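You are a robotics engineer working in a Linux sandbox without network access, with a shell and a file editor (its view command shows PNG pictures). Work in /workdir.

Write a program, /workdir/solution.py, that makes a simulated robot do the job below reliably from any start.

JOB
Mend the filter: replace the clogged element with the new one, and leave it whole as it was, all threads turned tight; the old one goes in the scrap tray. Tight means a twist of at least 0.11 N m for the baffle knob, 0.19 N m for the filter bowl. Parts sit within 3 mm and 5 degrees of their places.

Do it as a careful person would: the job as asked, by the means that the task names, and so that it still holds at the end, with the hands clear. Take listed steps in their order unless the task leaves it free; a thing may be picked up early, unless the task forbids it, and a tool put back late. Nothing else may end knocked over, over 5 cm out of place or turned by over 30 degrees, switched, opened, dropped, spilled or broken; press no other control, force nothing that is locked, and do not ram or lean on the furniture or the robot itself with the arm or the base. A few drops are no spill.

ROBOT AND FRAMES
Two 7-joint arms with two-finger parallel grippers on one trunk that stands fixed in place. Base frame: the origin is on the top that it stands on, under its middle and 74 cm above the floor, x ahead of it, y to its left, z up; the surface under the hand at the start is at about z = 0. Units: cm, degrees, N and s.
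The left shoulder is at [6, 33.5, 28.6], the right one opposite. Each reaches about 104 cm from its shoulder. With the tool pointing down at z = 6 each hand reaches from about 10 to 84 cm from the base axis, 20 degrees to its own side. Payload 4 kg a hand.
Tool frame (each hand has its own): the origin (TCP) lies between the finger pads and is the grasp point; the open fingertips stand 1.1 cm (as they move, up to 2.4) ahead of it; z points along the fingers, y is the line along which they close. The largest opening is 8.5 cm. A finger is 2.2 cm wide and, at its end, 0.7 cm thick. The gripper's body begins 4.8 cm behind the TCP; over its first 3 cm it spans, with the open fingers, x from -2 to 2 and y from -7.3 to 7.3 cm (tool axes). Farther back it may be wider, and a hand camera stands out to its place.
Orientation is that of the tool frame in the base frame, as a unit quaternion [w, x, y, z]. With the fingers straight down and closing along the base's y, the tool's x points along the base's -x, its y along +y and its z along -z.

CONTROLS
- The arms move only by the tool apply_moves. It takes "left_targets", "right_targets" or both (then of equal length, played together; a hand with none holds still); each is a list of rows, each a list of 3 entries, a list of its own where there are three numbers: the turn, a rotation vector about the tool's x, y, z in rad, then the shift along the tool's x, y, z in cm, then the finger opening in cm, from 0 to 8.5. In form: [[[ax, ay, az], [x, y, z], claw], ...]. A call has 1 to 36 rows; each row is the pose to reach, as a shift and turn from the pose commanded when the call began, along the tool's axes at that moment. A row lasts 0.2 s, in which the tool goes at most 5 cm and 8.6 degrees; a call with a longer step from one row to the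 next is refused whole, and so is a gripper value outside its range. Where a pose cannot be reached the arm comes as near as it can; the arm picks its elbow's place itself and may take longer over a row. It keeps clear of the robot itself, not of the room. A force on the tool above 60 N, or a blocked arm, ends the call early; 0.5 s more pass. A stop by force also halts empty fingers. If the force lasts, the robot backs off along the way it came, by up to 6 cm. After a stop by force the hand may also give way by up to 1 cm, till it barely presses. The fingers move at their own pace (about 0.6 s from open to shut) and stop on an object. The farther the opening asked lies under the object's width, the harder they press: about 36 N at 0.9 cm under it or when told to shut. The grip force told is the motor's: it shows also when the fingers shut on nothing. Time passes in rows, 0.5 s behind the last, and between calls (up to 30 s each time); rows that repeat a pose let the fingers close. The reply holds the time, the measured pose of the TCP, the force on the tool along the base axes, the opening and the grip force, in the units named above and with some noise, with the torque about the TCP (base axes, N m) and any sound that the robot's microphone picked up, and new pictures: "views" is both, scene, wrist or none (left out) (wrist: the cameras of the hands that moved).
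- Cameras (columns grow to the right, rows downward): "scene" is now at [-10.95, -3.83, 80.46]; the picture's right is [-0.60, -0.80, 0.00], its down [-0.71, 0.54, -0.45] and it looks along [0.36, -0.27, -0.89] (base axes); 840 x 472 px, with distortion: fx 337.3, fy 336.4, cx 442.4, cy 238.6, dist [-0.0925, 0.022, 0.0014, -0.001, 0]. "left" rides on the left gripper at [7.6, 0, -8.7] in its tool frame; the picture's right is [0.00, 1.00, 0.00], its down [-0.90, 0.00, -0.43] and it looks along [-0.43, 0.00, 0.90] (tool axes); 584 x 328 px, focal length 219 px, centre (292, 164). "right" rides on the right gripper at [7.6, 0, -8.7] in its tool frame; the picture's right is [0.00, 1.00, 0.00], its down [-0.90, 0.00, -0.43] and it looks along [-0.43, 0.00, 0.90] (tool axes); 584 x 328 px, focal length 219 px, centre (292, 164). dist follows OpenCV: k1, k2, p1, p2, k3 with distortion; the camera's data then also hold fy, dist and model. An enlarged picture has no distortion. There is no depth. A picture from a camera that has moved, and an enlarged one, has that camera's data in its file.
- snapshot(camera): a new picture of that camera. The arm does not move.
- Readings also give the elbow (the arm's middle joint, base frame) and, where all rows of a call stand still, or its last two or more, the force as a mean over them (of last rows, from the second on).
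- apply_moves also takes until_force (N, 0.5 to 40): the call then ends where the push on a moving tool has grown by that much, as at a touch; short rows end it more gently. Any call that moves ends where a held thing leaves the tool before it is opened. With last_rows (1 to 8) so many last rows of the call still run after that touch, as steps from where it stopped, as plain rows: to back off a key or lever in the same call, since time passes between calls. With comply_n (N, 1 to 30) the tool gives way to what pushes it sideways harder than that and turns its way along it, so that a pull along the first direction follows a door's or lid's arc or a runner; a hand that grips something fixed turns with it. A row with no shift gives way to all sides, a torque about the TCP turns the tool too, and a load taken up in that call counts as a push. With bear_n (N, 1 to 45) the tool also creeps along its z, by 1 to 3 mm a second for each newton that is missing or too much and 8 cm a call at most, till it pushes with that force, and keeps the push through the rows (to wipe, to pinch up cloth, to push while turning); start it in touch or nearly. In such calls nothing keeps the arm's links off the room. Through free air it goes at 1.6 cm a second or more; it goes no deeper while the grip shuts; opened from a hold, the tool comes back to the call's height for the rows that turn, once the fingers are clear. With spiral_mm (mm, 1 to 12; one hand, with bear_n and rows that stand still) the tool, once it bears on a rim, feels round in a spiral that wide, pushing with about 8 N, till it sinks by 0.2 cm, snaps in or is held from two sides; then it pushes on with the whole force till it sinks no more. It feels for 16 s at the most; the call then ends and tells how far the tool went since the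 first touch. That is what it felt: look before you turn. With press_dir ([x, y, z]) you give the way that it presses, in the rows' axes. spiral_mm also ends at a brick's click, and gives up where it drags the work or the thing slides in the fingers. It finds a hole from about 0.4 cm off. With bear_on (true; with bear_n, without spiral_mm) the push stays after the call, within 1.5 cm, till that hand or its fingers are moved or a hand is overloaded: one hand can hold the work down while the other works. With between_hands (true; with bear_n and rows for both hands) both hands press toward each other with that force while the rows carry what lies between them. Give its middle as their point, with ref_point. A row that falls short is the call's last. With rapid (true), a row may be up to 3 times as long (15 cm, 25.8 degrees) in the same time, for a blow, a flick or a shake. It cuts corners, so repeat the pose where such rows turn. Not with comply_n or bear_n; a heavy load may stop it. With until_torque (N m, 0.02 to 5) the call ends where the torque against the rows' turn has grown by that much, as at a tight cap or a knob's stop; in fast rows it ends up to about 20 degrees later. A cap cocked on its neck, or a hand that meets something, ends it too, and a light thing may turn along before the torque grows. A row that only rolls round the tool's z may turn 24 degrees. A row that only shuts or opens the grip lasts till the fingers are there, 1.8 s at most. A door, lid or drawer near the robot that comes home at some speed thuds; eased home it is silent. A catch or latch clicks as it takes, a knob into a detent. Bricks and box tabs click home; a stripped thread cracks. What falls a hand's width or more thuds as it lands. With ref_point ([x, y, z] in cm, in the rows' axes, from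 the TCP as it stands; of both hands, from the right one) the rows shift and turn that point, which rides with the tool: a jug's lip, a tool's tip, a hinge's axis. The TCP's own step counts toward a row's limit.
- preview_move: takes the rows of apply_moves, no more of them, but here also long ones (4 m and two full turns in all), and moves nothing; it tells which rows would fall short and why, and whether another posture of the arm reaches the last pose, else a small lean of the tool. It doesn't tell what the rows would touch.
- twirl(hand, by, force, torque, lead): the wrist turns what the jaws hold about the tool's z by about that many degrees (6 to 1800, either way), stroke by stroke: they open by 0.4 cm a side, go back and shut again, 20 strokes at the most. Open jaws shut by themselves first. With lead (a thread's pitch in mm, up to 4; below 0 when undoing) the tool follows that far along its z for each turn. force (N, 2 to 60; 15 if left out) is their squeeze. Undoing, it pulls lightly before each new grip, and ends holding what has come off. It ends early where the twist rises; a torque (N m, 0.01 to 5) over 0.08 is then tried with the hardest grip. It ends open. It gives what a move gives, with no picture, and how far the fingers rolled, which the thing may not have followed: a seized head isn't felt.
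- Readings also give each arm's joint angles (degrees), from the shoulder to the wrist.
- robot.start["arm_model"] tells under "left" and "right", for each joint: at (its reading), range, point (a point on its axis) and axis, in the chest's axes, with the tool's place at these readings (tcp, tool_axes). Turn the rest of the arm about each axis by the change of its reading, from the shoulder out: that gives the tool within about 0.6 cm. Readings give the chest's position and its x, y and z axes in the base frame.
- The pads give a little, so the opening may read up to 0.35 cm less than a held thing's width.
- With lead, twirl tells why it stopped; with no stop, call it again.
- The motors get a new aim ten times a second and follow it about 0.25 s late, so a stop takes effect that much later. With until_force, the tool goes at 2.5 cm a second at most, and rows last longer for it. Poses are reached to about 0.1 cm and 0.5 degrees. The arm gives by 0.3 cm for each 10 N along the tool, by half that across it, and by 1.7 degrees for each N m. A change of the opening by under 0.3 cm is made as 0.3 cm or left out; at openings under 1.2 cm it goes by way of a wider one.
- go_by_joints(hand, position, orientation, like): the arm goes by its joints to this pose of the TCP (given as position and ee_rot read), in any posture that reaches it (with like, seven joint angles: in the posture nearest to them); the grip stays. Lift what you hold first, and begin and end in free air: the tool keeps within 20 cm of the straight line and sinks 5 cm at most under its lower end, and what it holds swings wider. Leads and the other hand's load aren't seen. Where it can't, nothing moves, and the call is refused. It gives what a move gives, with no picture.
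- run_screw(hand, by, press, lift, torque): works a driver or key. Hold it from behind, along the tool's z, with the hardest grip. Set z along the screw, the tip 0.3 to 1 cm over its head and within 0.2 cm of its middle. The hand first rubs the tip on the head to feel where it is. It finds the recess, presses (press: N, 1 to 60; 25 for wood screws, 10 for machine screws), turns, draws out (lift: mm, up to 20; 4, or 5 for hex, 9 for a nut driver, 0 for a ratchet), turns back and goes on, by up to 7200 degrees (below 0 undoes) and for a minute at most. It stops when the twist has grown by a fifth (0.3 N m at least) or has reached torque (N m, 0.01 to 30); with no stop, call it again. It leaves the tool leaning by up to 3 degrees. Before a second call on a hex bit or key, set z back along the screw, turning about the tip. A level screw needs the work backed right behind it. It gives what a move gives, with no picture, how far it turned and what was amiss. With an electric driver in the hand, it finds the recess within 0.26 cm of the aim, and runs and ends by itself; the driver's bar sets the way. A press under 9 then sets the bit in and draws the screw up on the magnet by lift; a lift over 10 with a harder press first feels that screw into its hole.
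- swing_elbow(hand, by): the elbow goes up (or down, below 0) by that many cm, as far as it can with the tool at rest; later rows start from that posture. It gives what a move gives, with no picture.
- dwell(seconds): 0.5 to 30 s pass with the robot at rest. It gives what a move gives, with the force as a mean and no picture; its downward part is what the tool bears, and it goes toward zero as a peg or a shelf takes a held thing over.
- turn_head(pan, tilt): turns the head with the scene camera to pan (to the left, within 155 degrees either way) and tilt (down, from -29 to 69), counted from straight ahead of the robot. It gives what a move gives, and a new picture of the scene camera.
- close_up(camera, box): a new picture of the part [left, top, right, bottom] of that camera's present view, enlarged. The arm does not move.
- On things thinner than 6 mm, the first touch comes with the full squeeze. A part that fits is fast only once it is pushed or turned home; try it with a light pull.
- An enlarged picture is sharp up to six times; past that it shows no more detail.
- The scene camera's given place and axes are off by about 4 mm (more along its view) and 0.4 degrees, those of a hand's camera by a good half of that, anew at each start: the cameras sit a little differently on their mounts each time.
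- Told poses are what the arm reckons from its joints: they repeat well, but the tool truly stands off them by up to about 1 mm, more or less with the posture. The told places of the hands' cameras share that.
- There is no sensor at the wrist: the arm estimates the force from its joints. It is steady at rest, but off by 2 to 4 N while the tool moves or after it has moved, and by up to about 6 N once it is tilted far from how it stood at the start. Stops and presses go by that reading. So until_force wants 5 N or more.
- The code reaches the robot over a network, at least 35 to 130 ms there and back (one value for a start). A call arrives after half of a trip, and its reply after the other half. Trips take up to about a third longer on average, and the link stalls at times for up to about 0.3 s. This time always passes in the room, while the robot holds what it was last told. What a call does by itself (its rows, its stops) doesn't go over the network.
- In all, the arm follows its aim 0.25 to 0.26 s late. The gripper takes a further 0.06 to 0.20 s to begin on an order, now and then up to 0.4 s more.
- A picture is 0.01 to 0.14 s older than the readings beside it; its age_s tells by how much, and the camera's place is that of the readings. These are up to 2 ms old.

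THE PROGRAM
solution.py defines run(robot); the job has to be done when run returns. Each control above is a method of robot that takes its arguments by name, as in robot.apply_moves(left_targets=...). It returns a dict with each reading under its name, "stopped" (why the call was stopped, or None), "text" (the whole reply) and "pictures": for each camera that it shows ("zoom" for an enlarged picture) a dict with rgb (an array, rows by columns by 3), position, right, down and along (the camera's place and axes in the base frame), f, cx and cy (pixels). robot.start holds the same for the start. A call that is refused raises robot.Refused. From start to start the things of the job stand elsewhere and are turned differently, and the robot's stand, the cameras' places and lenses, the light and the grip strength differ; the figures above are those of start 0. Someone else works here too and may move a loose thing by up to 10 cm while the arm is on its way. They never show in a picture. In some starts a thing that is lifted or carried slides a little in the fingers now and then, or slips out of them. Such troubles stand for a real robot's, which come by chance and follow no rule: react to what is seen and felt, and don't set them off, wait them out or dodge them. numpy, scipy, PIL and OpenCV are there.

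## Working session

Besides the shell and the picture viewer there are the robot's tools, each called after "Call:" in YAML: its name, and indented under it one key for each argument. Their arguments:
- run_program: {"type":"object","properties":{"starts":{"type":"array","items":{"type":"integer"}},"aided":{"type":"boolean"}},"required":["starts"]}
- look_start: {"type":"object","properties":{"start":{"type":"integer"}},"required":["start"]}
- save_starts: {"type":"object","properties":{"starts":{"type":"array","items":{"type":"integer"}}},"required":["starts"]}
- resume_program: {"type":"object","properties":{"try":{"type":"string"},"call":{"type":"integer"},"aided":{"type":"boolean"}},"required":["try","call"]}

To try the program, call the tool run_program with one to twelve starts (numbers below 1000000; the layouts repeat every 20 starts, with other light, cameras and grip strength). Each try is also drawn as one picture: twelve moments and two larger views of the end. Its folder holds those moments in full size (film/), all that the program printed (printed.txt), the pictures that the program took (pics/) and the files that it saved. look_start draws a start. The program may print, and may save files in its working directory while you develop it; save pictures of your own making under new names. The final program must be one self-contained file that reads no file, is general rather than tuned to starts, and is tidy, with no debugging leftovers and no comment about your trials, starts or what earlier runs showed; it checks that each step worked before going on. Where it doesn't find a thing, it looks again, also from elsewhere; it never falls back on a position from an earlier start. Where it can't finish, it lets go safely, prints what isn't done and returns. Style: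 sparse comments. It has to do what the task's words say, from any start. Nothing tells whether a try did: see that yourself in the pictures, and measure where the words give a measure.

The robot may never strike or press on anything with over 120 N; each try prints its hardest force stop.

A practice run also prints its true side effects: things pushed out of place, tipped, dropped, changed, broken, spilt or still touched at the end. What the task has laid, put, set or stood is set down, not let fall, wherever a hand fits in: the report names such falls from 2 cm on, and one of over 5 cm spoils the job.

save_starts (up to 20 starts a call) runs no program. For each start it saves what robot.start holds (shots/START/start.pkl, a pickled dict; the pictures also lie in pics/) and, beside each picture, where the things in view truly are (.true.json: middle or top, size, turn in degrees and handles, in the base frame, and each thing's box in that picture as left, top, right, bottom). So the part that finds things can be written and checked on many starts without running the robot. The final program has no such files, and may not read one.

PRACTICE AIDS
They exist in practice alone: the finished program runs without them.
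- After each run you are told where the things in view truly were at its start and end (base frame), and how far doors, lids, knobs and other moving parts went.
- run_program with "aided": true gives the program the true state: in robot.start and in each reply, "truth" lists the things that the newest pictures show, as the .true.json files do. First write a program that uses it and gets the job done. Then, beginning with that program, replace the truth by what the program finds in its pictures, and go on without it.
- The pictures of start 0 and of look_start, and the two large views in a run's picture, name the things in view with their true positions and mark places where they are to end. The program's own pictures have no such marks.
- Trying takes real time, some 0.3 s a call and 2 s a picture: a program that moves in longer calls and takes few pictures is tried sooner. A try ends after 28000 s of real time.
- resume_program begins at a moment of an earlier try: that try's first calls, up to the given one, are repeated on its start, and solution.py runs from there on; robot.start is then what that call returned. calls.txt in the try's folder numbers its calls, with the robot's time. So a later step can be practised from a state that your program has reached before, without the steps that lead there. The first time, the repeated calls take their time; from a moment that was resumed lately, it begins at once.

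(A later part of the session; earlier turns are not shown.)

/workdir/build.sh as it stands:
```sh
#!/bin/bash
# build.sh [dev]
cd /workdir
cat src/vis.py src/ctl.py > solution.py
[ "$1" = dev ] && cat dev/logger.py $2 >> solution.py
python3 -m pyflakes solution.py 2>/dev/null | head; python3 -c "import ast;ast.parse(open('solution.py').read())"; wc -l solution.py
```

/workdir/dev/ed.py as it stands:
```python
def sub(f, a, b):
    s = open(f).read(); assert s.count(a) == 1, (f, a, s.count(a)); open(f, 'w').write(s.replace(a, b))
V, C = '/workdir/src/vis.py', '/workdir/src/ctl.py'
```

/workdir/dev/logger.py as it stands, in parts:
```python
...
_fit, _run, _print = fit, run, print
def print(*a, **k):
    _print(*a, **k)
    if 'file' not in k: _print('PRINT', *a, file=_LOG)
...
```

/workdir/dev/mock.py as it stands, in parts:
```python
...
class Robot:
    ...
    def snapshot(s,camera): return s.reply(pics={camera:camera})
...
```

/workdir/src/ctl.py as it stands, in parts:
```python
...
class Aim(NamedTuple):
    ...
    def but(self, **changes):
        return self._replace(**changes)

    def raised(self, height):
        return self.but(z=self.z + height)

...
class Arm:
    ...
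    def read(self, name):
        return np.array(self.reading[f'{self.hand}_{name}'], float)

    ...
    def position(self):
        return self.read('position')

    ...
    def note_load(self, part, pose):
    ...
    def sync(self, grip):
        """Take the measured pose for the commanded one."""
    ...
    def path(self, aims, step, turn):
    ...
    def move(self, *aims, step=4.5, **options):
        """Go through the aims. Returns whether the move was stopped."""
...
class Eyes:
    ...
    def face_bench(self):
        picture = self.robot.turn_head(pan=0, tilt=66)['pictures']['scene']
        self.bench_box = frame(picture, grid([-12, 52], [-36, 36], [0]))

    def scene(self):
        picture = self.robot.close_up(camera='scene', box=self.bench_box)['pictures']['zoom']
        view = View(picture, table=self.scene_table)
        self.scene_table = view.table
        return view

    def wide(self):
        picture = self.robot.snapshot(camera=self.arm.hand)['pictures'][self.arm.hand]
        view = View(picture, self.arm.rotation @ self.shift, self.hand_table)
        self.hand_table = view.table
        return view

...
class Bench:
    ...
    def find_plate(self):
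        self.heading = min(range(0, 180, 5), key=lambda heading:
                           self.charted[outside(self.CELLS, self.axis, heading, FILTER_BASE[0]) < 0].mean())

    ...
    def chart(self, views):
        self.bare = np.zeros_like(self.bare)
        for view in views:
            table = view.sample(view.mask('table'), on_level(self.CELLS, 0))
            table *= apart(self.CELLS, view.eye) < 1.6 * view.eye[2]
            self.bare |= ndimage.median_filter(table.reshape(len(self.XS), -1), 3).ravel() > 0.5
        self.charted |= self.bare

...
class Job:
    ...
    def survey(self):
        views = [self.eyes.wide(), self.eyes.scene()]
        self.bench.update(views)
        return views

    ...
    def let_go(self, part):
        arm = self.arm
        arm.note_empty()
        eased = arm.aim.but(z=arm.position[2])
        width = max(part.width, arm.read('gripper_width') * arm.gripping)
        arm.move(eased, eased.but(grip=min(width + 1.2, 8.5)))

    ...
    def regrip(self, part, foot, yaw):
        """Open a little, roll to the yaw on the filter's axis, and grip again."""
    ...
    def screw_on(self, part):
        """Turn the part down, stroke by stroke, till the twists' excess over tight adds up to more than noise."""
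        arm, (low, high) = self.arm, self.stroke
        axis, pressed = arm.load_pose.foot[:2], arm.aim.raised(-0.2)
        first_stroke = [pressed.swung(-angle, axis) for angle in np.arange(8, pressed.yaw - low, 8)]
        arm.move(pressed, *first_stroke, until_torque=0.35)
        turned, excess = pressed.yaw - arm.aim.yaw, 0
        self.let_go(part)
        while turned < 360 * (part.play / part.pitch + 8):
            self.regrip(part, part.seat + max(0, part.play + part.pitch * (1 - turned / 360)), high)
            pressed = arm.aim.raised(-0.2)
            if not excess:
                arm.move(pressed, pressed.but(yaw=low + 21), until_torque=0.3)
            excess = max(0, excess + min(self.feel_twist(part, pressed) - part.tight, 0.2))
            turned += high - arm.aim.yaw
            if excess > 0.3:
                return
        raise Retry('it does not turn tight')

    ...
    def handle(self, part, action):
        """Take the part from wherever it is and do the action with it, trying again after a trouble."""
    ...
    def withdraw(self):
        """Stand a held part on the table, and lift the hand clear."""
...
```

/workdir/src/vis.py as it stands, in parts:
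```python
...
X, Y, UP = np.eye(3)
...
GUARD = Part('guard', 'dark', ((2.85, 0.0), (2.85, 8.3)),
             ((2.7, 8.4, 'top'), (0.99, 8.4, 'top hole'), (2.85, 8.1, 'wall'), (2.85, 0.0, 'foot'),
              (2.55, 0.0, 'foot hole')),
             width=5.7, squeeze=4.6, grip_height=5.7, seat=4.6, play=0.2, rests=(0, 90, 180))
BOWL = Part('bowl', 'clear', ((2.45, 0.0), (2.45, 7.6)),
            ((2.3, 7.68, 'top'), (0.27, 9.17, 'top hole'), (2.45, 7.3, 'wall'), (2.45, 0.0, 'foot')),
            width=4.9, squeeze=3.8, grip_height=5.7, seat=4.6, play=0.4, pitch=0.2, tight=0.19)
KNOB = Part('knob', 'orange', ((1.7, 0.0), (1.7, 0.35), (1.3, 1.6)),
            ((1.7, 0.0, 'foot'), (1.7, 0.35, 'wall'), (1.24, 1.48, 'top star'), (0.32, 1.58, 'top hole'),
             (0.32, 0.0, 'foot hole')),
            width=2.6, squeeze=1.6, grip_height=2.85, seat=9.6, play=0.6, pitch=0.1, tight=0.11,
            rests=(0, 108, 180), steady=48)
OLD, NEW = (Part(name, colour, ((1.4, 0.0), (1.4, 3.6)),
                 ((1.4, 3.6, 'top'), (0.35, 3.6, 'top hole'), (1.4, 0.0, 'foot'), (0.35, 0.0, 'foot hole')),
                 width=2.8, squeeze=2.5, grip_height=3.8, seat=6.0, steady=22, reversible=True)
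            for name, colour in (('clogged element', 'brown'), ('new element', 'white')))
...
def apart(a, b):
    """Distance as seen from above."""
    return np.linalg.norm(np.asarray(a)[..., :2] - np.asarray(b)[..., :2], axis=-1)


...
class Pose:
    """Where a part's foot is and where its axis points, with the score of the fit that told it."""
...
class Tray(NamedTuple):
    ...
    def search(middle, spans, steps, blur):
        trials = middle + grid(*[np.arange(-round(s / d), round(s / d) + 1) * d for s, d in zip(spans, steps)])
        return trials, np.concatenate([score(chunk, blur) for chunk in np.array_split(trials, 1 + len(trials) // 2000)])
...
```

```bash
cd /workdir && python3 - <<'E'
import glob,re
for f in sorted(glob.glob('runs/02[1-9]*/log.txt')+glob.glob('runs/03*/log.txt')):
    L=open(f).read().split('\n'); part=None; out={}
    for i,l in enumerate(L):
        if l.startswith('=='): part=l.split()[1]
        if re.search(r'feel_twist p=',l) and 'let_go' in L[i+1]:
            a=float(re.search(r'Tz=([-\d.]+)',l)[1]); b=float(re.search(r'Tz=([-\d.]+)',L[i+1])[1]); g=float(re.search(r' g=([-\d.]+)',l)[1])
            short='screw_on p=' not in L[i-1]
            out.setdefault(part,[]).append((round(a-b,2),short,g))
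    if 'knob' in out:
        v=out['knob']; k=len(v)-1
        while k>0 and v[k][1]: k-=1
        print(f[5:17],len(v),'g',v[-1][2],[x[0] for x in v[k:]])
E
```

```text
036_start622 10 g 29.7 [0.15, 0.3, 0.33]
```

```bash
cd /workdir && grep -h "screw_on" runs/025_start386/log.txt | sed 's/j7=[^ ]* //' | cut -c1-170 | tail -12; python3 - <<'E'
import glob,re
# time spent in the final short strokes, from calls.txt of unaided runs
for f in sorted(glob.glob('runs/02[23]*/calls.txt')+glob.glob('runs/035*/calls.txt')):
    L=[l.split() for l in open(f)]
    runs=[];n=0;long_=0
    t=[float(l[1]) for l in L]; dur=[b-a for a,b in zip([0]+t,t)]
    best=[]
    for l,d in zip(L,dur):
        if l[3]=='apply_moves': n+=1
        else:
            if n>22: best.append(n)
            n=0
    print(f[5:17],best)
E
```

```text
430 t=632.1 screw_on/feel_twist/let_go/_m p=[25.93 -7.12 11.11] yaw=83 F=[-0.8 -0.5 -0.6] Tz=0.09 w=6.08 g=0.1  
431 t=633.1 mount/screw_on/regrip/_m p=[25.95 -7.14 11.19] yaw=83 F=[-0.2  0.5 -2.2] Tz=0.04 w=6.08 g=0.1  
432 t=638.0 screw_on/regrip/_m p=[25.94 -7.03 10.81] yaw=43 F=[-1.9 -0.7 -3.2] Tz=-0.06 w=6.08 g=0.0  
433 t=639.2 mount/screw_on/regrip/_m p=[25.94 -7.07 10.77] yaw=43 F=[-0.1 -1.6 -3.1] Tz=-0.03 w=4.8 g=36.0  
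434 t=645.7 mount/screw_on/_m p=[26.28 -6.98 10.74] yaw=137 F=[-1.3  0.9 -1.2] Tz=-0.12 w=4.8 g=36.0 {'until_torque': 0.3} stopped in row 13 (right hand): the torque grew
435 t=647.1 mount/screw_on/feel_twist/_m p=[26.18 -6.81 10.73] yaw=118 F=[1.7 1.6 6.1] Tz=0.67 w=4.76 g=35.2  
436 t=648.5 screw_on/feel_twist/let_go/_m p=[26.   -6.99 10.72] yaw=116 F=[-0.2  0.2 -2.1] Tz=0.03 w=6.08 g=0.1  
437 t=649.5 mount/screw_on/regrip/_m p=[25.99 -7.   10.71] yaw=116 F=[-0.2  0.1 -2.1] Tz=0.04 w=6.08 g=0.1  
438 t=654.1 screw_on/regrip/_m p=[26.12 -7.02 10.5 ] yaw=44 F=[-0.1 -1.7 -1.5] Tz=0.01 w=6.08 g=0.0  
439 t=655.1 mount/screw_on/regrip/_m p=[26.05 -6.98 10.5 ] yaw=44 F=[-0.4 -0.7 -1.7] Tz=0.0 w=4.84 g=36.4  
440 t=656.5 mount/screw_on/feel_twist/_m p=[26.06 -6.98 10.36] yaw=24 F=[-0.9  0.   0.6] Tz=1.01 w=4.8 g=35.9  
441 t=657.7 screw_on/feel_twist/let_go/_m p=[26.06 -6.99 10.35] yaw=22 F=[-0.6  0.1 -2.2] Tz=0.06 w=6.12 g=0.1  
022_start400 [40, 60, 23]
022_start401 [40, 67, 28]
022_start402 [40, 62, 23]
022_start403 [40, 69, 23]
022_start404 [40, 53, 23]
022_start405 [40, 53, 23]
022_start406 [40, 119, 23]
022_start407 [40, 58, 34]
022_start408 [40, 63, 29]
022_start409 [40, 53, 29]
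023_start410 [40, 60, 29]
023_start411 [40, 63, 29]
023_start412 [40, 57, 23]
023_start413 [40, 58, 29]
023_start414 [40, 60, 23]
023_start415 [40, 59, 29]
023_start416 [40, 99, 23]
023_start417 [40, 53, 29]
023_start418 [40, 60, 35]
023_start419 [40, 80, 23]
035_start620 [40, 53, 23]
035_start621 [40, 62, 23]
035_start622 [40, 116]
035_start623 [40, 57, 37]
035_start624 [40, 55, 23]
035_start625 [40, 53, 23]
035_start626 [40, 117, 29]
035_start627 [23, 40, 67, 28]
035_start628 [40, 63, 23]
035_start629 [40, 53, 23]
```

```bash
cd /workdir && python3 - <<'E'
import glob,re
for r in ('022_start406','023_start416','023_start419','035_start626','035_start622','035_start625'):
    L=[l.split() for l in open(f'runs/{r}/calls.txt')]
    t=[float(l[1]) for l in L]; dur=[b-a for a,b in zip([0]+t,t)]
    cur=[];blocks=[]
    for l,d in zip(L,dur):
        if l[3]=='apply_moves': cur.append((l[0],d))
        else:
            if len(cur)>50: blocks.append(cur)
            cur=[]
    for b in blocks: print(r,b[0][0],b[-1][0],' '.join('.' if d<1.6 else f'{d:.1f}' for _,d in b))
E
```

```text
022_start406 207 325 . . 2.0 4.1 . . 5.3 . 4.4 . . . 4.9 . 4.5 . . . 5.0 . . . . . . 4.3 . . . 5.0 . 4.4 . . . 4.8 . . . . . . 5.6 . . . 5.0 . 4.6 . . . 4.8 . 2.3 . . . 2.5 . . . . . 1.7 . . . . . . . . . 1.7 . . . . . . . . . . . . . . . . . . . . . . . . . 1.6 . . . . 1.6 . . . . . . . . . 1.6 . . 3.1
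023_start416 202 300 . . 1.7 . 1.6 7.5 . 4.2 . . 5.4 . 4.5 . . . 5.0 . 4.6 . . . 4.9 . 4.6 . . . 4.8 . 4.6 . . . 4.9 . 6.4 . . . 4.9 . 4.6 . . . 5.0 . 2.7 . . . 3.0 . . . . . . . . . . . . . . . . . . . . . . . . . . . . . . . . . . . . . . . . . . . . . 3.1
023_start419 206 285 1.7 . 2.2 3.5 . . 5.6 . 4.7 . . . 5.3 . 4.7 . . . 5.0 . . . . . . . . . . . 4.6 . . . 5.0 . 7.0 . . . 5.0 . 4.6 . . . 5.3 . 4.7 . . . 5.1 . 2.5 . . . 2.7 . . . . . . . . . . . . . . . . . . . . 3.3
035_start626 205 321 1.6 . 1.7 . 1.8 7.7 . 3.8 . . 5.6 . 5.1 . . . 4.9 . 5.7 1.6 . . 4.8 . 4.6 . . . 4.9 . 4.5 . . . 4.9 . 4.7 . . . 4.8 . 4.5 . . . 4.8 . 2.7 . . . 2.9 . . . . . . . . . . . . . . . . . . . . . . . . . . . . . . . . . . . . . . . . . . . . . . . . . . . . . . . . . . . . . . . 3.1
035_start622 225 340 . . 2.2 3.5 . . 5.5 . 4.7 . . . 5.0 . . . . . . 4.6 . . . 5.0 . 6.0 . . . 5.1 . 7.0 . . . 5.0 . 4.6 . . . 5.0 . 4.8 . . . 5.1 . 2.7 . . . 3.4 . . . 2.1 . . . . . . . . . . . . . . . . . . . . . . . . . . . . . . . . . . . . . . . . . . . . . . . . . . . . . . . . . 3.3
035_start625 266 318 1.7 . 2.0 4.9 . . 5.2 . 4.4 . . . 4.8 . 4.6 . . . 4.9 . 5.7 . . . 4.9 . 7.1 . . . 4.8 . 5.0 . . . 4.8 . 4.4 . . . 4.8 . 3.0 . . . 2.9 . . . 3.1
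```

```bash
cd /workdir && cat > dev/resT.py <<'E'
def _run(robot):
    job = Job(robot); arm = job.arm
    job.bench.axis = np.array([20.92, 3.04]) if abs(arm.position[0]-21)<1 and abs(arm.position[1]-3)<1 else arm.position[:2]
    arm.sync(float(arm.read('gripper_width')))
    _print('start', arm.aim)
    job.let_go(KNOB)
    high = 57.78
    def mean_tz(n=4):
        v=[]
        for _ in range(n):
            arm.reading = robot.dwell(seconds=0.5); v.append(arm.read('wrist_torque')[2])
        return np.array(v)
    def yaw():
        r = robot.snapshot(camera='right'); t=[t for t in r['truth'] if t['name']=='baffle knob']; return t and (t[0]['yaw'], t[0]['centre'][2])
    _print('knob', yaw())
    for y, dz in [(high,0),(high,0),(high-7,0),(high-14,0),(high-60,0),(high-150,0),(high,-0.1),(high,0.15)]:
        job.regrip(KNOB, KNOB.seat+dz, y)
        z0=mean_tz(2)
        aim = arm.aim.raised(-0.2)
        arm.move(*[aim.but(yaw=arm.aim.yaw - a) for a in (0, 7, 14, 21)])
        first=arm.read('wrist_torque')[2]; w=arm.read('gripper_width'); F=arm.read('wrist_force'); g=arm.read('finger_force')
        a = mean_tz()
        job.let_go(KNOB); f2=arm.read('wrist_torque')[2]
        b = mean_tz()
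        _print(round(y), dz, 'gripped', z0, 'loaded', first, a, 'free', f2, b, 'twist %.2f' % (a.mean()-b.mean()), 'w', w, F, g, 'knob', yaw())
E
./build.sh dev dev/resT.py; sed -n 283,292p runs/035_start622/calls.txt
```

```text
1503 solution.py
283 468.9 s apply_moves
284 470.2 s apply_moves
285 471.4 s apply_moves
286 472.7 s apply_moves
287 473.8 s apply_moves
288 474.8 s apply_moves
289 475.9 s apply_moves
290 477.0 s apply_moves
291 478.3 s apply_moves
292 479.5 s apply_moves
```

Call:
resume_program:
  try: "035_start622"
  call: 291
  aided: true

```text
start 622: the program ran to its end; ended at 478 s after 0 calls; force stops 0; side effects: trap baffle is still touched; picture: runs/037_start622/film.png
truly, at the start (base frame, cm): new element middle [12.1, 15.9, 1.8], turned -77.0 degrees; filter bowl middle [21.0, 3.0, 9.2], turned -90.0 degrees; bowl guard middle [21.0, 3.0, 8.8], turned -90.0 degrees; scrap tray top [17.6, -14.5, 0.4], turned -85.0 degrees; leaflet middle [51.4, 10.2, 13.3], turned -73.0 degrees; push-in bulb middle [40.5, 38.1, 3.2], turned -90.0 degrees; socket sleeve middle [34.4, 37.8, 1.3], turned -90.0 degrees; push-in bulb middle [40.5, 43.9, 3.2], turned -90.0 degrees; socket sleeve middle [34.1, 43.6, 1.3], turned -90.0 degrees; push-in bulb middle [40.5, 49.7, 3.2], turned -90.0 degrees; spacer ring middle [28.2, 44.1, 0.5], turned -90.0 degrees; socket sleeve middle [33.8, 49.4, 1.3], turned -90.0 degrees; scrap tray middle [17.6, -14.5, 1.4], turned -85.0 degrees
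truly, at the end (base frame, cm): swirl ring middle [21.0, 3.0, 5.3], turned -90.0 degrees; new element middle [21.0, 3.1, 7.8], turned 107.0 degrees; baffle knob middle [21.0, 3.0, 10.4], turned 170.0 degrees; filter bowl middle [22.0, 17.9, 4.6], turned -28.0 degrees; bowl guard middle [32.1, -5.1, 4.2], turned -90.0 degrees; clogged element middle [17.4, -14.9, 2.2], turned -90.0 degrees; scrap tray top [17.6, -14.5, 0.4], turned -85.0 degrees; scrap tray middle [17.6, -14.5, 1.4], turned -85.0 degrees; leaflet middle [51.4, 10.2, 13.3], turned -73.0 degrees; push-in bulb middle [40.5, 55.5, 3.2], turned -90.0 degrees; push-in bulb middle [40.5, 49.7, 3.2], turned -90.0 degrees; socket sleeve middle [34.4, 37.8, 1.3], turned -90.0 degrees; push-in bulb middle [40.5, 43.9, 3.2], turned -90.0 degrees; socket sleeve middle [33.5, 55.2, 1.3], turned -90.0 degrees; socket sleeve middle [33.8, 49.4, 1.3], turned -90.0 degrees; pendant stem middle [29.0, 67.0, 11.6], turned -90.0 degrees
Traceback (most recent call last):
  File "solution.py", line 1475, in run
    try: _run(_SPY)
         ~~~~^^^^^^
  File "solution.py", line 1480, in _run
    job = Job(robot); arm = job.arm
  File "solution.py", line 804, in __init__
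    self.eyes = Eyes(self.arm)
                ~~~~^^^^^^^^^^
  File "solution.py", line 652, in __init__
    self.first_picture, self.first_tool = self.robot.start['pictures'][arm.hand], (arm.position, arm.rotation)
                                          ~~~~~~~~~~~~~~~~~~~~~~~~~~~~^^^^^^^^^^
KeyError: 'right'

time 478.3
```

```bash
cd /workdir && sed -i "s/^    job = Job(robot); arm = job.arm$/    robot.start = robot.snapshot(camera='right')\n    job = Job(robot); arm = job.arm/" dev/resT.py && head -5 dev/resT.py && ./build.sh dev dev/resT.py
```

```text
def _run(robot):
    robot.start = robot.snapshot(camera='right')
    job = Job(robot); arm = job.arm
    job.bench.axis = np.array([20.92, 3.04]) if abs(arm.position[0]-21)<1 and abs(arm.position[1]-3)<1 else arm.position[:2]
    arm.sync(float(arm.read('gripper_width')))
1504 solution.py
```

Call:
resume_program:
  try: "035_start622"
  call: 291
  aided: true

```text
start 622: the program ran to its end; ended at 478 s after 1 calls; force stops 0; side effects: trap baffle is still touched; picture: runs/038_start622/film.png
truly, at the start (base frame, cm): new element middle [12.1, 15.9, 1.8], turned -77.0 degrees; filter bowl middle [21.0, 3.0, 9.2], turned -90.0 degrees; bowl guard middle [21.0, 3.0, 8.8], turned -90.0 degrees; scrap tray top [17.6, -14.5, 0.4], turned -85.0 degrees; leaflet middle [51.4, 10.2, 13.3], turned -73.0 degrees; push-in bulb middle [40.5, 38.1, 3.2], turned -90.0 degrees; socket sleeve middle [34.4, 37.8, 1.3], turned -90.0 degrees; push-in bulb middle [40.5, 43.9, 3.2], turned -90.0 degrees; socket sleeve middle [34.1, 43.6, 1.3], turned -90.0 degrees; push-in bulb middle [40.5, 49.7, 3.2], turned -90.0 degrees; spacer ring middle [28.2, 44.1, 0.5], turned -90.0 degrees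; socket sleeve middle [33.8, 49.4, 1.3], turned -90.0 degrees; scrap tray middle [17.6, -14.5, 1.4], turned -85.0 degrees
truly, at the end (base frame, cm): swirl ring middle [21.0, 3.0, 5.3], turned -90.0 degrees; new element middle [21.0, 3.1, 7.8], turned 107.0 degrees; baffle knob middle [21.0, 3.0, 10.4], turned 170.0 degrees; filter bowl middle [22.0, 17.9, 4.6], turned -28.0 degrees; bowl guard middle [32.1, -5.1, 4.2], turned -90.0 degrees; clogged element middle [17.4, -14.9, 2.2], turned -90.0 degrees; scrap tray top [17.6, -14.5, 0.4], turned -85.0 degrees; scrap tray middle [17.6, -14.5, 1.4], turned -85.0 degrees; leaflet middle [51.4, 10.2, 13.3], turned -73.0 degrees; push-in bulb middle [40.5, 55.5, 3.2], turned -90.0 degrees; push-in bulb middle [40.5, 49.7, 3.2], turned -90.0 degrees; socket sleeve middle [34.4, 37.8, 1.3], turned -90.0 degrees; push-in bulb middle [40.5, 43.9, 3.2], turned -90.0 degrees; socket sleeve middle [33.5, 55.2, 1.3], turned -90.0 degrees; socket sleeve middle [33.8, 49.4, 1.3], turned -90.0 degrees; pendant stem middle [29.0, 67.0, 11.6], turned -90.0 degrees
   ~~~^^^^^^^^^^^^^^^^
  File "solution.py", line 492, in __init__
    self.sync(8.5)
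    ~~~~~~~~~^^^^^
  File "solution.py", line 537, in sync
    self.commanded = rotation = self.rotation
                                ^^^^^^^^^^^^^
  File "solution.py", line 503, in rotation
    return Rotation.from_quat(np.roll(self.read('ee_rot'), -1)).as_matrix()
                                      ~~~~~~~~~^^^^^^^^^^
  File "solution.py", line 495, in read
    return np.array(self.reading[f'{self.hand}_{name}'], float)
                    ~~~~~~~~~~~~^^^^^^^^^^^^^^^^^^^^^^^
KeyError: 'right_ee_rot'

time 478.3
```

```bash
cd /workdir && sed -i "s/^    robot.start = robot.snapshot(camera='right')$/    robot.start = dict(robot.start, pictures=robot.snapshot(camera='right')['pictures'])/" dev/resT.py && head -3 dev/resT.py && ./build.sh dev dev/resT.py
```

```text
def _run(robot):
    robot.start = dict(robot.start, pictures=robot.snapshot(camera='right')['pictures'])
    job = Job(robot); arm = job.arm
1504 solution.py
```

Call:
resume_program:
  try: "035_start622"
  call: 291
  aided: true

```text
start 622: the program ran to its end; ended at 611 s after 131 calls; force stops 0; side effects: none; picture: runs/039_start622/film.png
truly, at the start (base frame, cm): new element middle [12.1, 15.9, 1.8], turned -77.0 degrees; filter bowl middle [21.0, 3.0, 9.2], turned -90.0 degrees; bowl guard middle [21.0, 3.0, 8.8], turned -90.0 degrees; scrap tray top [17.6, -14.5, 0.4], turned -85.0 degrees; leaflet middle [51.4, 10.2, 13.3], turned -73.0 degrees; push-in bulb middle [40.5, 38.1, 3.2], turned -90.0 degrees; socket sleeve middle [34.4, 37.8, 1.3], turned -90.0 degrees; push-in bulb middle [40.5, 43.9, 3.2], turned -90.0 degrees; socket sleeve middle [34.1, 43.6, 1.3], turned -90.0 degrees; push-in bulb middle [40.5, 49.7, 3.2], turned -90.0 degrees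; spacer ring middle [28.2, 44.1, 0.5], turned -90.0 degrees; socket sleeve middle [33.8, 49.4, 1.3], turned -90.0 degrees; scrap tray middle [17.6, -14.5, 1.4], turned -85.0 degrees
truly, at the end (base frame, cm): swirl ring middle [21.0, 3.0, 5.3], turned -90.0 degrees; new element middle [21.0, 3.1, 7.8], turned 107.0 degrees; baffle knob middle [21.0, 3.0, 10.4], turned 164.0 degrees; filter bowl middle [22.0, 17.9, 4.6], turned -28.0 degrees; bowl guard middle [32.1, -5.1, 4.2], turned -90.0 degrees; clogged element middle [17.4, -14.9, 2.2], turned -90.0 degrees; scrap tray top [17.6, -14.5, 0.4], turned -85.0 degrees; scrap tray middle [17.6, -14.5, 1.4], turned -85.0 degrees; leaflet middle [51.4, 10.2, 13.3], turned -73.0 degrees; push-in bulb middle [40.5, 55.5, 3.2], turned -90.0 degrees; push-in bulb middle [40.5, 49.7, 3.2], turned -90.0 degrees; socket sleeve middle [34.4, 37.8, 1.3], turned -90.0 degrees; push-in bulb middle [40.5, 43.9, 3.2], turned -90.0 degrees; socket sleeve middle [33.5, 55.2, 1.3], turned -90.0 degrees; socket sleeve middle [33.8, 49.4, 1.3], turned -90.0 degrees; pendant stem middle [29.0, 67.0, 11.6], turned -90.0 degrees
start Aim(x=np.float64(21.18), y=np.float64(3.17), z=np.float64(12.45), yaw=np.float64(37.449813571035676), lean=np.float64(-0.25385803758018677), grip=2.52)
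knob (170.0, 10.4)
58 0 gripped [-0.12 -0.05] loaded -0.01 [-0.01 -0.08 -0.11 -0.17] free -0.01 [-0.02  0.   -0.01 -0.02] twist -0.08 w 2.55 [ 0.9 -4.   8.4] 27.0 knob (168.0, 10.4)
58 0 gripped [ 0.05 -0.01] loaded -0.1 [-0.15 -0.19 -0.2  -0.26] free -0.08 [-0.06 -0.06 -0.08 -0.05] twist -0.14 w 2.55 [-0.2 -3.2  8.6] 29.7 knob (167.0, 10.4)
51 0 gripped [0.09 0.16] loaded 0.16 [ 0.04  0.04 -0.03 -0.01] free -0.14 [-0.15 -0.15 -0.16 -0.16] twist 0.17 w 2.52 [ 0.4 -3.2  8.2] 29.2 knob (167.0, 10.4)
44 0 gripped [-0.11 -0.08] loaded 0.23 [0.19 0.12 0.13 0.04] free 0.02 [0.02 0.03 0.03 0.03] twist 0.09 w 2.55 [ 0.3 -3.4  8.1] 27.2 knob (165.0, 10.4)
-2 0 gripped [-0.18 -0.1 ] loaded 0.26 [0.22 0.16 0.01 0.14] free 0.16 [0.16 0.14 0.15 0.16] twist -0.02 w 2.55 [-1.8  1.1  7.9] 28.9 knob (165.0, 10.4)
-92 0 gripped [0.28 0.11] loaded 0.17 [ 0.11  0.1  -0.11  0.04] free 0.02 [0.02 0.02 0.03 0.02] twist 0.01 w 2.55 [ 1.8 -1.   8. ] 30.0 knob (164.0, 10.4)
58 -0.1 gripped [ 0.05 -0.09] loaded 0.14 [ 0.13 -0.04 -0.05 -0.05] free 0.02 [0.03 0.02 0.01 0.02] twist -0.02 w 2.55 [ 2.7  0.  10. ] 29.9 knob (164.0, 10.4)
58 0.15 gripped [-0.11 -0.09] loaded 0.11 [ 0.1   0.08 -0.01 -0.03] free 0.04 [0.04 0.02 0.05 0.04] twist -0.00 w 2.55 [ 1.3 -1.2  5.5] 29.9 knob (164.0, 10.4)
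time 611.4
```

```bash
cd /workdir && cat > dev/resT.py <<'E'
def _run(robot):
    robot.start = dict(robot.start, pictures=robot.snapshot(camera='right')['pictures'])
    job = Job(robot); arm = job.arm
    job.bench.axis = np.array([20.92, 3.04])
    arm.sync(float(arm.read('gripper_width')))
    job.let_go(KNOB)
    high = 57.78
    def mean_tz(n=4, s=0.5):
        v=[]
        for _ in range(n):
            arm.reading = robot.dwell(seconds=s); v.append(arm.read('wrist_torque')[2])
        return np.array(v)
    def yaw():
        r = robot.snapshot(camera='right'); t=[t for t in r['truth'] if t['name']=='baffle knob']; return t and (t[0]['yaw'])
    _print('knob', yaw())
    for y, dz, grip, turn in [(high,0,1.6,21),(high,0,1.6,21),(high,0,0,21),(high,0,0,21),(high,0.45,0,21),(high,0,0,92),(high,0,0,92)]:
        job.regrip(KNOB, KNOB.seat+dz, y)
        if grip != 1.6: arm.move(arm.aim.but(grip=grip))
        aim = arm.aim.raised(-0.2)
        arm.move(aim, *[aim.but(yaw=arm.aim.yaw - a) for a in ((7, 14, 21) if turn == 21 else (turn,))])
        first=arm.read('wrist_torque')[2]; w=arm.read('gripper_width'); F=arm.read('wrist_force'); g=arm.read('finger_force')
        a = mean_tz(5, 1.0)
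        arm.move(arm.aim.but(grip=3.8)); f2=arm.read('wrist_torque')[2]
        job.let_go(KNOB); f3=arm.read('wrist_torque')[2]
        _print(dz, grip, turn, 'loaded', first, a, 'open', f2, 'eased', f3, 'w', w, F, g, 'knob', yaw())
    job.regrip(KNOB, KNOB.seat, high - 60)
    for k in range(2):
        r = robot.twirl(hand='right', by=90, force=60, torque=0.25, lead=1)
        _print([l for l in r['text'].split('\n') if not l.startswith(('left_', 'right_', 'chest', 'head'))], 'knob', yaw())
E
./build.sh dev dev/resT.py
```

```text
1507 solution.py
```

Call:
resume_program:
  try: "035_start622"
  call: 291
  aided: true

```text
start 622: the program ran to its end; ended at 613 s after 99 calls; force stops 0; side effects: none; picture: runs/040_start622/film.png
truly, at the start (base frame, cm): new element middle [12.1, 15.9, 1.8], turned -77.0 degrees; filter bowl middle [21.0, 3.0, 9.2], turned -90.0 degrees; bowl guard middle [21.0, 3.0, 8.8], turned -90.0 degrees; scrap tray top [17.6, -14.5, 0.4], turned -85.0 degrees; leaflet middle [51.4, 10.2, 13.3], turned -73.0 degrees; push-in bulb middle [40.5, 38.1, 3.2], turned -90.0 degrees; socket sleeve middle [34.4, 37.8, 1.3], turned -90.0 degrees; push-in bulb middle [40.5, 43.9, 3.2], turned -90.0 degrees; socket sleeve middle [34.1, 43.6, 1.3], turned -90.0 degrees; push-in bulb middle [40.5, 49.7, 3.2], turned -90.0 degrees; spacer ring middle [28.2, 44.1, 0.5], turned -90.0 degrees; socket sleeve middle [33.8, 49.4, 1.3], turned -90.0 degrees; scrap tray middle [17.6, -14.5, 1.4], turned -85.0 degrees
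truly, at the end (base frame, cm): swirl ring middle [21.0, 3.0, 5.3], turned -90.0 degrees; new element middle [21.0, 3.0, 7.8], turned 107.0 degrees; baffle knob middle [21.0, 3.0, 10.4], turned 152.0 degrees; filter bowl middle [22.0, 17.9, 4.6], turned -28.0 degrees; bowl guard middle [32.1, -5.1, 4.2], turned -90.0 degrees; clogged element middle [17.4, -14.9, 2.2], turned -90.0 degrees; scrap tray top [17.6, -14.5, 0.4], turned -85.0 degrees; scrap tray middle [17.6, -14.5, 1.4], turned -85.0 degrees; leaflet middle [51.4, 10.2, 13.3], turned -73.0 degrees; push-in bulb middle [40.5, 55.5, 3.2], turned -90.0 degrees; push-in bulb middle [40.5, 49.7, 3.2], turned -90.0 degrees; socket sleeve middle [34.4, 37.8, 1.3], turned -90.0 degrees; push-in bulb middle [40.5, 43.9, 3.2], turned -90.0 degrees; socket sleeve middle [33.5, 55.2, 1.3], turned -90.0 degrees; socket sleeve middle [33.8, 49.4, 1.3], turned -90.0 degrees; pendant stem middle [29.0, 67.0, 11.6], turned -90.0 degrees
knob 170.0
0 1.6 21 loaded 0.11 [-0.01  0.03  0.04 -0.04  0.03] open 0.04 eased 0.07 w 2.55 [-0.2 -1.6  8.2] 26.2 knob 169.0
0 1.6 21 loaded 0.13 [ 0.02  0.04  0.03 -0.05 -0.03] open 0.06 eased 0.06 w 2.55 [ 0.6 -3.1  8.6] 26.6 knob 168.0
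0 0 21 loaded 0.1 [-0.02 -0.1  -0.1  -0.06 -0.08] open 0.02 eased 0.01 w 2.55 [ 0.  -3.2  6.8] 27.1 knob 167.0
0 0 21 loaded 0.1 [ 0.03  0.    0.02  0.05 -0.05] open 0.01 eased 0.02 w 2.55 [-0.2 -3.5  7.7] 29.2 knob 167.0
0.45 0 21 loaded -0.03 [-0.15 -0.16 -0.21 -0.16 -0.06] open -0.09 eased -0.04 w 2.55 [ 1.8 -1.7  6.2] 29.4 knob 167.0
0 0 92 loaded 0.28 [ 0.18  0.09  0.28 -0.05  0.06] open 0.04 eased -0.08 w 2.52 [-2.7  0.5  7.6] 29.3 knob 162.0
0 0 92 loaded 0.02 [-0.07 -0.12 -0.16 -0.05 -0.17] open -0.08 eased -0.04 w 2.55 [-4.9 -1.   7.2] 27.7 knob 156.0
['time: 603.2', 'fingers rolled: 2.0', 'strokes: 2', 'stopped: the twist at the wrist rose to the torque asked for'] knob 156.0
['time: 612.6', 'fingers rolled: 90.0', 'strokes: 2'] knob 152.0
time 612.6
```

Call:
resume_program:
  try: "036_start622"
  call: 286
  aided: true

```text
start 622: the program ran to its end; ended at 603 s after 99 calls; force stops 0; side effects: none; picture: runs/041_start622/film.png
truly, at the start (base frame, cm): new element middle [12.1, 15.9, 1.8], turned -77.0 degrees; filter bowl middle [21.0, 3.0, 9.2], turned -90.0 degrees; bowl guard middle [21.0, 3.0, 8.8], turned -90.0 degrees; scrap tray top [17.6, -14.5, 0.4], turned -85.0 degrees; leaflet middle [51.4, 10.2, 13.3], turned -73.0 degrees; push-in bulb middle [40.5, 38.1, 3.2], turned -90.0 degrees; socket sleeve middle [34.4, 37.8, 1.3], turned -90.0 degrees; push-in bulb middle [40.5, 43.9, 3.2], turned -90.0 degrees; socket sleeve middle [34.1, 43.6, 1.3], turned -90.0 degrees; push-in bulb middle [40.5, 49.7, 3.2], turned -90.0 degrees; spacer ring middle [28.2, 44.1, 0.5], turned -90.0 degrees; socket sleeve middle [33.8, 49.4, 1.3], turned -90.0 degrees; scrap tray middle [17.6, -14.5, 1.4], turned -85.0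 degrees
truly, at the end (base frame, cm): swirl ring middle [21.0, 3.1, 5.3], turned -90.0 degrees; new element middle [21.0, 3.0, 7.8], turned 10.0 degrees; baffle knob middle [21.0, 3.0, 10.4], turned 141.0 degrees; filter bowl middle [21.0, 17.8, 4.6], turned -29.0 degrees; bowl guard middle [32.0, -5.1, 4.2], turned -90.0 degrees; clogged element middle [17.2, -14.3, 2.2], turned -90.0 degrees; scrap tray top [17.6, -14.5, 0.4], turned -85.0 degrees; scrap tray middle [17.6, -14.5, 1.4], turned -85.0 degrees; leaflet middle [51.4, 10.2, 13.3], turned -73.0 degrees; push-in bulb middle [40.5, 55.5, 3.2], turned -90.0 degrees; push-in bulb middle [40.5, 49.7, 3.2], turned -90.0 degrees; socket sleeve middle [34.4, 37.8, 1.3], turned -90.0 degrees; push-in bulb middle [40.5, 43.9, 3.2], turned -90.0 degrees; socket sleeve middle [33.5, 55.2, 1.3], turned -90.0 degrees; socket sleeve middle [33.8, 49.4, 1.3], turned -90.0 degrees; pendant stem middle [29.0, 67.0, 11.6], turned -90.0 degrees
knob 155.0
0 1.6 21 loaded 0.24 [0.18 0.13 0.13 0.06 0.  ] open -0.06 eased -0.07 w 2.58 [-1.2 -3.1 11. ] 29.7 knob 154.0
0 1.6 21 loaded 0.29 [0.27 0.19 0.14 0.02 0.07] open 0.02 eased 0.05 w 2.58 [ 0.8 -4.3 11.5] 29.4 knob 153.0
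0 0 21 loaded 0.28 [0.12 0.04 0.03 0.04 0.02] open -0.04 eased -0.02 w 2.55 [-0.2 -3.6 11.7] 29.6 knob 151.0
0 0 21 loaded 0.4 [0.39 0.32 0.37 0.33 0.24] open 0.07 eased 0.07 w 2.55 [-0.4 -2.7 11.2] 29.4 knob 149.0
0.45 0 21 loaded 0.16 [ 0.03 -0.03 -0.02 -0.05 -0.07] open -0.19 eased -0.11 w 2.55 [ 1.8 -1.4  2.5] 29.3 knob 149.0
0 0 92 loaded 0.12 [ 0.08  0.03 -0.04 -0.15 -0.14] open -0.12 eased -0.08 w 2.58 [-2.5 -0.1  9.1] 30.3 knob 145.0
0 0 92 loaded 0.24 [ 0.02  0.11  0.03  0.05 -0.04] open -0.05 eased -0.01 w 2.58 [-2.7  0.5  9.9] 28.9 knob 141.0
['time: 588.6', 'fingers rolled: 1.0', 'strokes: 2', 'stopped: the twist at the wrist rose to the torque asked for'] knob 141.0
['time: 602.5', 'fingers rolled: 21.0', 'strokes: 2', 'stopped: the twist at the wrist rose to the torque asked for'] knob 141.0
time 602.5
```

```bash
cd /workdir && python3 - <<'E'
import sys; sys.path.insert(0,'dev')
from ed import *
sub(C,'''            self.regrip(part, part.seat + max(0, part.play + part.pitch * (1 - turned / 360)), high)
''','''            # The twist felt on a fluted knob varies with the angle, so short strokes go on from where the last ended.
            start = arm.aim.yaw if excess and arm.aim.yaw > low + 21 else high
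            self.regrip(part, part.seat + max(0, part.play + part.pitch * (1 - turned / 360)), start)
''')
sub(C,'''            turned += high - arm.aim.yaw
''','''            turned += start - arm.aim.yaw
''')
E
cat dev/res.py; awk 'length>120' src/*.py
```

```text
_CASES = {(22, -10): (OLD, 'scrap', (20.94, 2.98), (0, -0.01, -0.06), ()),
          (21, 11): (GUARD, 'park', (20.97, 3.1), (-0.16, 0.17, 0.51), (OLD, KNOB, BOWL)),
          (24, 1): (NEW, 'mount', (26.1, -2.09), (-0.12, 0.03, -0.01), ()),
          (30, -13): (OLD, 'scrap', (26.05, -1.95), (0.29, -0.11, 0.02), ())}
def _run(robot):
    robot.start = dict(robot.start, pictures=robot.snapshot(camera='right')['pictures'])
    job = Job(robot); arm, bench = job.arm, job.bench
    here = arm.position
    part, action, axis, shift, stack = _CASES[min(_CASES, key=lambda k: apart(k, here))]
    arm.sync(6.0); job.eyes.face_bench(); job.eyes.shift = np.array(shift); bench.axis = np.array(axis)
    left = Arm(robot, 'left'); left.move(left.aim.but(x=34, y=54, yaw=left.aim.yaw + 18))
    arm.move(arm.aim.but(z=32)); job.take_posture(); bench.chart([job.eyes.scene()])
    arm.go(Aim(*bench.axis, 32, -240, 0, 8.5)); bench.chart([job.eyes.wide(), job.eyes.scene()]); bench.find_plate()
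    bench.stack = {p: p.seat for p in stack}
    for p in (NEW, OLD, KNOB, BOWL, GUARD):
        if p not in stack and p is not part:
            c = _SPY.truth[_N.get(p.name, p.name)]['centre']
            bench.loose[p] = Pose(np.array([c[0], c[1], 0.]), UP)
    if apart(here, axis) > 4: bench.loose[part] = Pose(here * [1, 1, 0], UP)
    for p in bench.loose: bench.charted |= bench.around(p)
    job.survey()
    try: job.handle(part, getattr(job, action))
    except Unfinished as e: print('UNFINISHED', e)
    job.withdraw()
```

```bash
cd /workdir && cat > dev/res622.py <<'E'
def _run(robot):
    robot.start = dict(robot.start, pictures=robot.snapshot(camera='right')['pictures'])
    job = Job(robot); arm, bench = job.arm, job.bench
    arm.sync(BOWL.squeeze); job.eyes.face_bench(); job.eyes.shift = np.array([-0.04, -0.18, 0.31]); bench.axis = np.array([20.92, 3.04])
    bench.chart([job.eyes.wide(), job.eyes.scene()]); bench.find_plate()
    bench.charted |= apart(bench.CELLS, bench.axis) < 17
    bench.stack = {p: p.seat for p in (NEW, KNOB)}
    bench.loose[GUARD] = Pose(np.array([32.1, -5.1, 0.]), UP)
    bench.loose[OLD] = Pose(np.array([17.4, -14.9, 0.4]), UP)
    job.survey()
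    arm.note_load(BOWL, Pose(arm.position - BOWL.grip_height * UP, UP))
    for part in (BOWL, GUARD):
        try: job.handle(part, job.mount)
        except Unfinished as e: print('UNFINISHED', e)
    job.withdraw()
E
./build.sh dev dev/res622.py
```

```text
1495 solution.py
```

Call:
resume_program:
  try: "035_start622"
  call: 359
  aided: true

```text
start 622: the program ran to its end; ended at 692 s after 77 calls; force stops 0; side effects: none; picture: runs/042_start622/film.png
truly, at the start (base frame, cm): new element middle [12.1, 15.9, 1.8], turned -77.0 degrees; filter bowl middle [21.0, 3.0, 9.2], turned -90.0 degrees; bowl guard middle [21.0, 3.0, 8.8], turned -90.0 degrees; scrap tray top [17.6, -14.5, 0.4], turned -85.0 degrees; leaflet middle [51.4, 10.2, 13.3], turned -73.0 degrees; push-in bulb middle [40.5, 38.1, 3.2], turned -90.0 degrees; socket sleeve middle [34.4, 37.8, 1.3], turned -90.0 degrees; push-in bulb middle [40.5, 43.9, 3.2], turned -90.0 degrees; socket sleeve middle [34.1, 43.6, 1.3], turned -90.0 degrees; push-in bulb middle [40.5, 49.7, 3.2], turned -90.0 degrees; spacer ring middle [28.2, 44.1, 0.5], turned -90.0 degrees; socket sleeve middle [33.8, 49.4, 1.3], turned -90.0 degrees; scrap tray middle [17.6, -14.5, 1.4], turned -85.0 degrees
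truly, at the end (base frame, cm): swirl ring middle [21.0, 3.0, 5.3], turned -90.0 degrees; new element middle [21.0, 3.1, 7.8], turned 107.0 degrees; baffle knob middle [21.0, 3.0, 10.4], turned 157.0 degrees; filter bowl middle [21.0, 3.0, 9.2], turned -28.0 degrees; bowl guard middle [21.0, 3.0, 8.8], turned -90.0 degrees; clogged element middle [17.4, -14.9, 2.2], turned -90.0 degrees; scrap tray top [17.6, -14.5, 0.4], turned -85.0 degrees; scrap tray middle [17.6, -14.5, 1.4], turned -85.0 degrees; leaflet middle [51.4, 10.2, 13.3], turned -73.0 degrees; push-in bulb middle [40.5, 55.5, 3.2], turned -90.0 degrees; push-in bulb middle [40.5, 49.7, 3.2], turned -90.0 degrees; push-in bulb middle [40.5, 43.9, 3.2], turned -90.0 degrees; socket sleeve middle [33.5, 55.2, 1.3], turned -90.0 degrees; socket sleeve middle [33.8, 49.4, 1.3], turned -90.0 degrees; pendant stem middle [29.0, 67.0, 11.6], turned -90.0 degrees; leaflet middle [56.9, 65.0, 13.3], turned -90.0 degrees
time 691.9
```

```bash
cd /workdir && sed 's/j7=[^ ]* //' runs/042_start622/log.txt | cut -c1-190 | head -48
```

```text
1 snapshot _run_module_as_main/_run_code {'camera': 'right'}
2 t=554.0 _run_code/face_bench p=[20.96  3.11 19.28] yaw=-150 F=[-1.8  0.6 -0.6] Tz=-0.05 w=4.79 g=28.9 {'pan': 0, 'tilt': 66} 
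3 snapshot _run_code/wide {'camera': 'right'}
4 close_up _run_code/scene {'camera': 'scene', 'box': [278, 157, 606, 395]}
5 snapshot survey/wide {'camera': 'right'}
6 close_up survey/scene {'camera': 'scene', 'box': [278, 157, 606, 395]}
   TRAY True (array([ 17.45, -14.35]), 0.73) [17.6, -14.5, 1.4]
== bowl mount stroke None axis [20.92  3.04] shift [-0.04 -0.18  0.31]
9 t=555.9 mount/put_on/travel p=[20.92  3.09 19.36] yaw=-150 F=[-1.7  0.5  0. ] Tz=0.02 w=4.79 g=29.0  
10 close_up mount/put_on/inspect_load/look_at/close {'camera': 'right', 'box': [198, 118, 388, 328]}
   FIT bowl foot=[20.9   3.12 13.81] tilt=0.2 moved=[-0.05 -0.    0.15] score=0.56 fill=0.91 err=[-0.09  0.11 -0.  ] ttilt=0 tyaw=-28.0
11 t=557.6 mount/put_on p=[20.86  3.03 17.47] yaw=-150 F=[-1.4  0.7  0.4] Tz=0.01 w=4.79 g=29.7  
12 t=558.4 _h/mount/put_on p=[20.95  3.03 17.48] yaw=-150 F=[-1.8  0.4  0.2] Tz=0.05 w=4.79 g=29.7  
13 t=566.0 mount/put_on/lower p=[20.93  3.05 11.01] yaw=-150 F=[-1.8  1.1  1.3] Tz=0.23 w=4.76 g=29.7 {'until_force': 5} stopped in row 35 (right hand): the force on the tool changed by as m
14 t=566.7 mount/put_on/lower p=[21.05  3.24 11.6 ] yaw=-150 F=[-1.7 -0.3  0.7] Tz=-0.06 w=4.76 g=29.4  
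15 t=568.0 mount/put_on/lower p=[20.96  3.04 11.01] yaw=-150 F=[-2.   0.3  1.7] Tz=0.03 w=4.76 g=29.1 {'until_force': 5} stopped in row 4 (right hand): the force on the tool changed by as mu
16 t=575.9 _h/mount/put_on p=[20.95  3.04 11.  ] yaw=-150 F=[-2.4  0.5  1.2] Tz=0.03 w=4.76 g=29.7 {'bear_n': 8, 'spiral_mm': 4} stopped in row 2 (right hand): it sank and bears again, or is
17 t=577.0 mount/put_on/lower p=[20.95  3.04 11.  ] yaw=-150 F=[-2.   0.2  1.4] Tz=0.03 w=4.76 g=29.2 {'until_force': 5} stopped in row 3 (right hand): the force on the tool changed by as mu
18 t=577.9 mount/put_on/lower p=[20.93  3.08 11.5 ] yaw=-150 F=[-2.8 -0.1  0.2] Tz=-0.07 w=4.76 g=29.2  
19 t=579.3 mount/put_on/lower p=[20.92  3.05 10.99] yaw=-150 F=[-2.2  0.6  2.7] Tz=-0.1 w=4.76 g=29.3 {'until_force': 5} stopped in row 4 (right hand): the force on the tool changed by as mu
20 t=596.5 _h/mount/put_on p=[20.93  3.05 10.95] yaw=-150 F=[-5.   3.2 10.5] Tz=-0.04 w=4.76 g=29.1 {'bear_n': 8, 'spiral_mm': 4}  the right tool went since the first touch: [0.02, 0.0, -0.0
21 t=597.6 mount/put_on/lower p=[20.93  3.05 10.95] yaw=-150 F=[-2.5  4.   2. ] Tz=0.0 w=4.76 g=28.8 {'until_force': 5} stopped in row 3 (right hand): the force on the tool changed by as muc
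22 t=600.9 _h/mount/screw_on p=[20.95  3.1  10.87] yaw=106 F=[-3.8  4.9  2.2] Tz=-0.01 w=4.76 g=29.6 {'until_torque': 0.35} 
23 t=602.1 mount/screw_on/let_go p=[21.07  2.79 10.86] yaw=106 F=[-0.9  0.8  0.6] Tz=0.0 w=6.09 g=0.0  
24 t=603.0 mount/screw_on/regrip p=[21.07  2.8  10.86] yaw=106 F=[-0.9  0.8  0.6] Tz=-0.01 w=6.09 g=0.1  
25 t=608.2 mount/screw_on/regrip p=[21.02  2.9  10.82] yaw=58 F=[-2.   0.9  0.4] Tz=-0.06 w=6.09 g=0.1  
26 t=609.3 mount/screw_on/regrip p=[20.93  2.93 10.86] yaw=58 F=[-4.1  2.9  0.6] Tz=0.04 w=4.79 g=30.1  
27 t=614.0 _h/mount/screw_on p=[21.03  2.91 10.63] yaw=119 F=[-2.4  3.3  0.1] Tz=0.18 w=4.79 g=30.0 {'until_torque': 0.3} 
28 t=615.3 mount/screw_on/feel_twist p=[20.98  2.89 10.62] yaw=98 F=[-2.5  4.6  0.7] Tz=0.05 w=4.79 g=29.8  
29 t=616.6 mount/screw_on/feel_twist/let_go p=[21.01  2.84 10.6 ] yaw=98 F=[-2.1  1.2  0.5] Tz=0.03 w=6.09 g=0.1  
30 t=617.6 mount/screw_on/regrip p=[21.01  2.84 10.6 ] yaw=98 F=[-2.1  1.2  0.4] Tz=0.05 w=6.09 g=0.0  
31 t=622.6 mount/screw_on/regrip p=[21.09  2.83 10.62] yaw=58 F=[-1.3  0.3  1.4] Tz=0.12 w=6.09 g=0.0  
32 t=623.3 mount/screw_on/regrip p=[20.8   3.04 10.65] yaw=58 F=[-1.6  0.2  1.7] Tz=0.03 w=6.09 g=0.0  
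33 t=624.5 mount/screw_on/regrip p=[20.92  2.98 10.68] yaw=58 F=[ 0.5 -1.3  2.3] Tz=0.0 w=4.79 g=29.9  
34 t=629.3 _h/mount/screw_on p=[21.01  3.02 10.46] yaw=130 F=[-2.5  0.7  0.9] Tz=-0.26 w=4.79 g=29.1 {'until_torque': 0.3} stopped in row 14 (right hand): the torque grew by the amount asked
35 t=630.6 mount/screw_on/feel_twist p=[20.86  3.29 10.47] yaw=111 F=[-0.2  5.8 -0.4] Tz=0.71 w=4.83 g=30.5  
36 t=631.8 mount/screw_on/feel_twist/let_go p=[20.9   3.01 10.48] yaw=110 F=[-1.7  0.4 -0.3] Tz=-0.08 w=6.12 g=0.1  
37 t=632.7 mount/screw_on/regrip p=[20.92  3.01 10.47] yaw=110 F=[-1.7  0.4 -0.1] Tz=-0.1 w=6.12 g=0.0  
38 t=637.7 mount/screw_on/regrip p=[20.93  3.05 10.49] yaw=59 F=[-2.4  0.1 -0.1] Tz=-0.02 w=6.12 g=0.0  
39 t=638.6 mount/screw_on/regrip p=[20.95  3.01 10.52] yaw=59 F=[-0.6 -1.3  1.3] Tz=0.1 w=4.83 g=30.2  
40 t=640.0 mount/screw_on/feel_twist p=[20.93  3.03 10.43] yaw=39 F=[ 0.9 -0.5  3.4] Tz=0.41 w=4.83 g=29.8  
41 t=641.3 mount/screw_on/feel_twist/let_go p=[20.93  3.03 10.43] yaw=38 F=[-0.9  0.5  0.7] Tz=-0.12 w=6.15 g=0.0  
42 t=645.0 mount/height_on_filter/travel p=[20.93  3.03 18.19] yaw=-149 F=[-2.9  0.2  1.9] Tz=0.03 w=7.17 g=0.0  
43 close_up _h/mount/height_on_filter/close {'camera': 'right', 'box': [237, 104, 347, 228]}
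   FIT bowl foot=[20.9   3.08  4.62] tilt=0.0 moved=[-0.02  0.04 -0.68] score=0.67 fill=0.83 err=[-0.1   0.08  0.  ] ttilt=0 tyaw=-28.0
== guard mount stroke [-262.21   57.79] axis [20.92  3.04] shift [-0.04 -0.18  0.31]
47 t=647.5 pick_up/locate/travel p=[32.27 -5.05 15.98] yaw=-179 F=[-1.9 -0.2  1.1] Tz=0.02 w=7.96 g=0.0  
48 snapshot pick_up/locate/survey/wide {'camera': 'right'}
```

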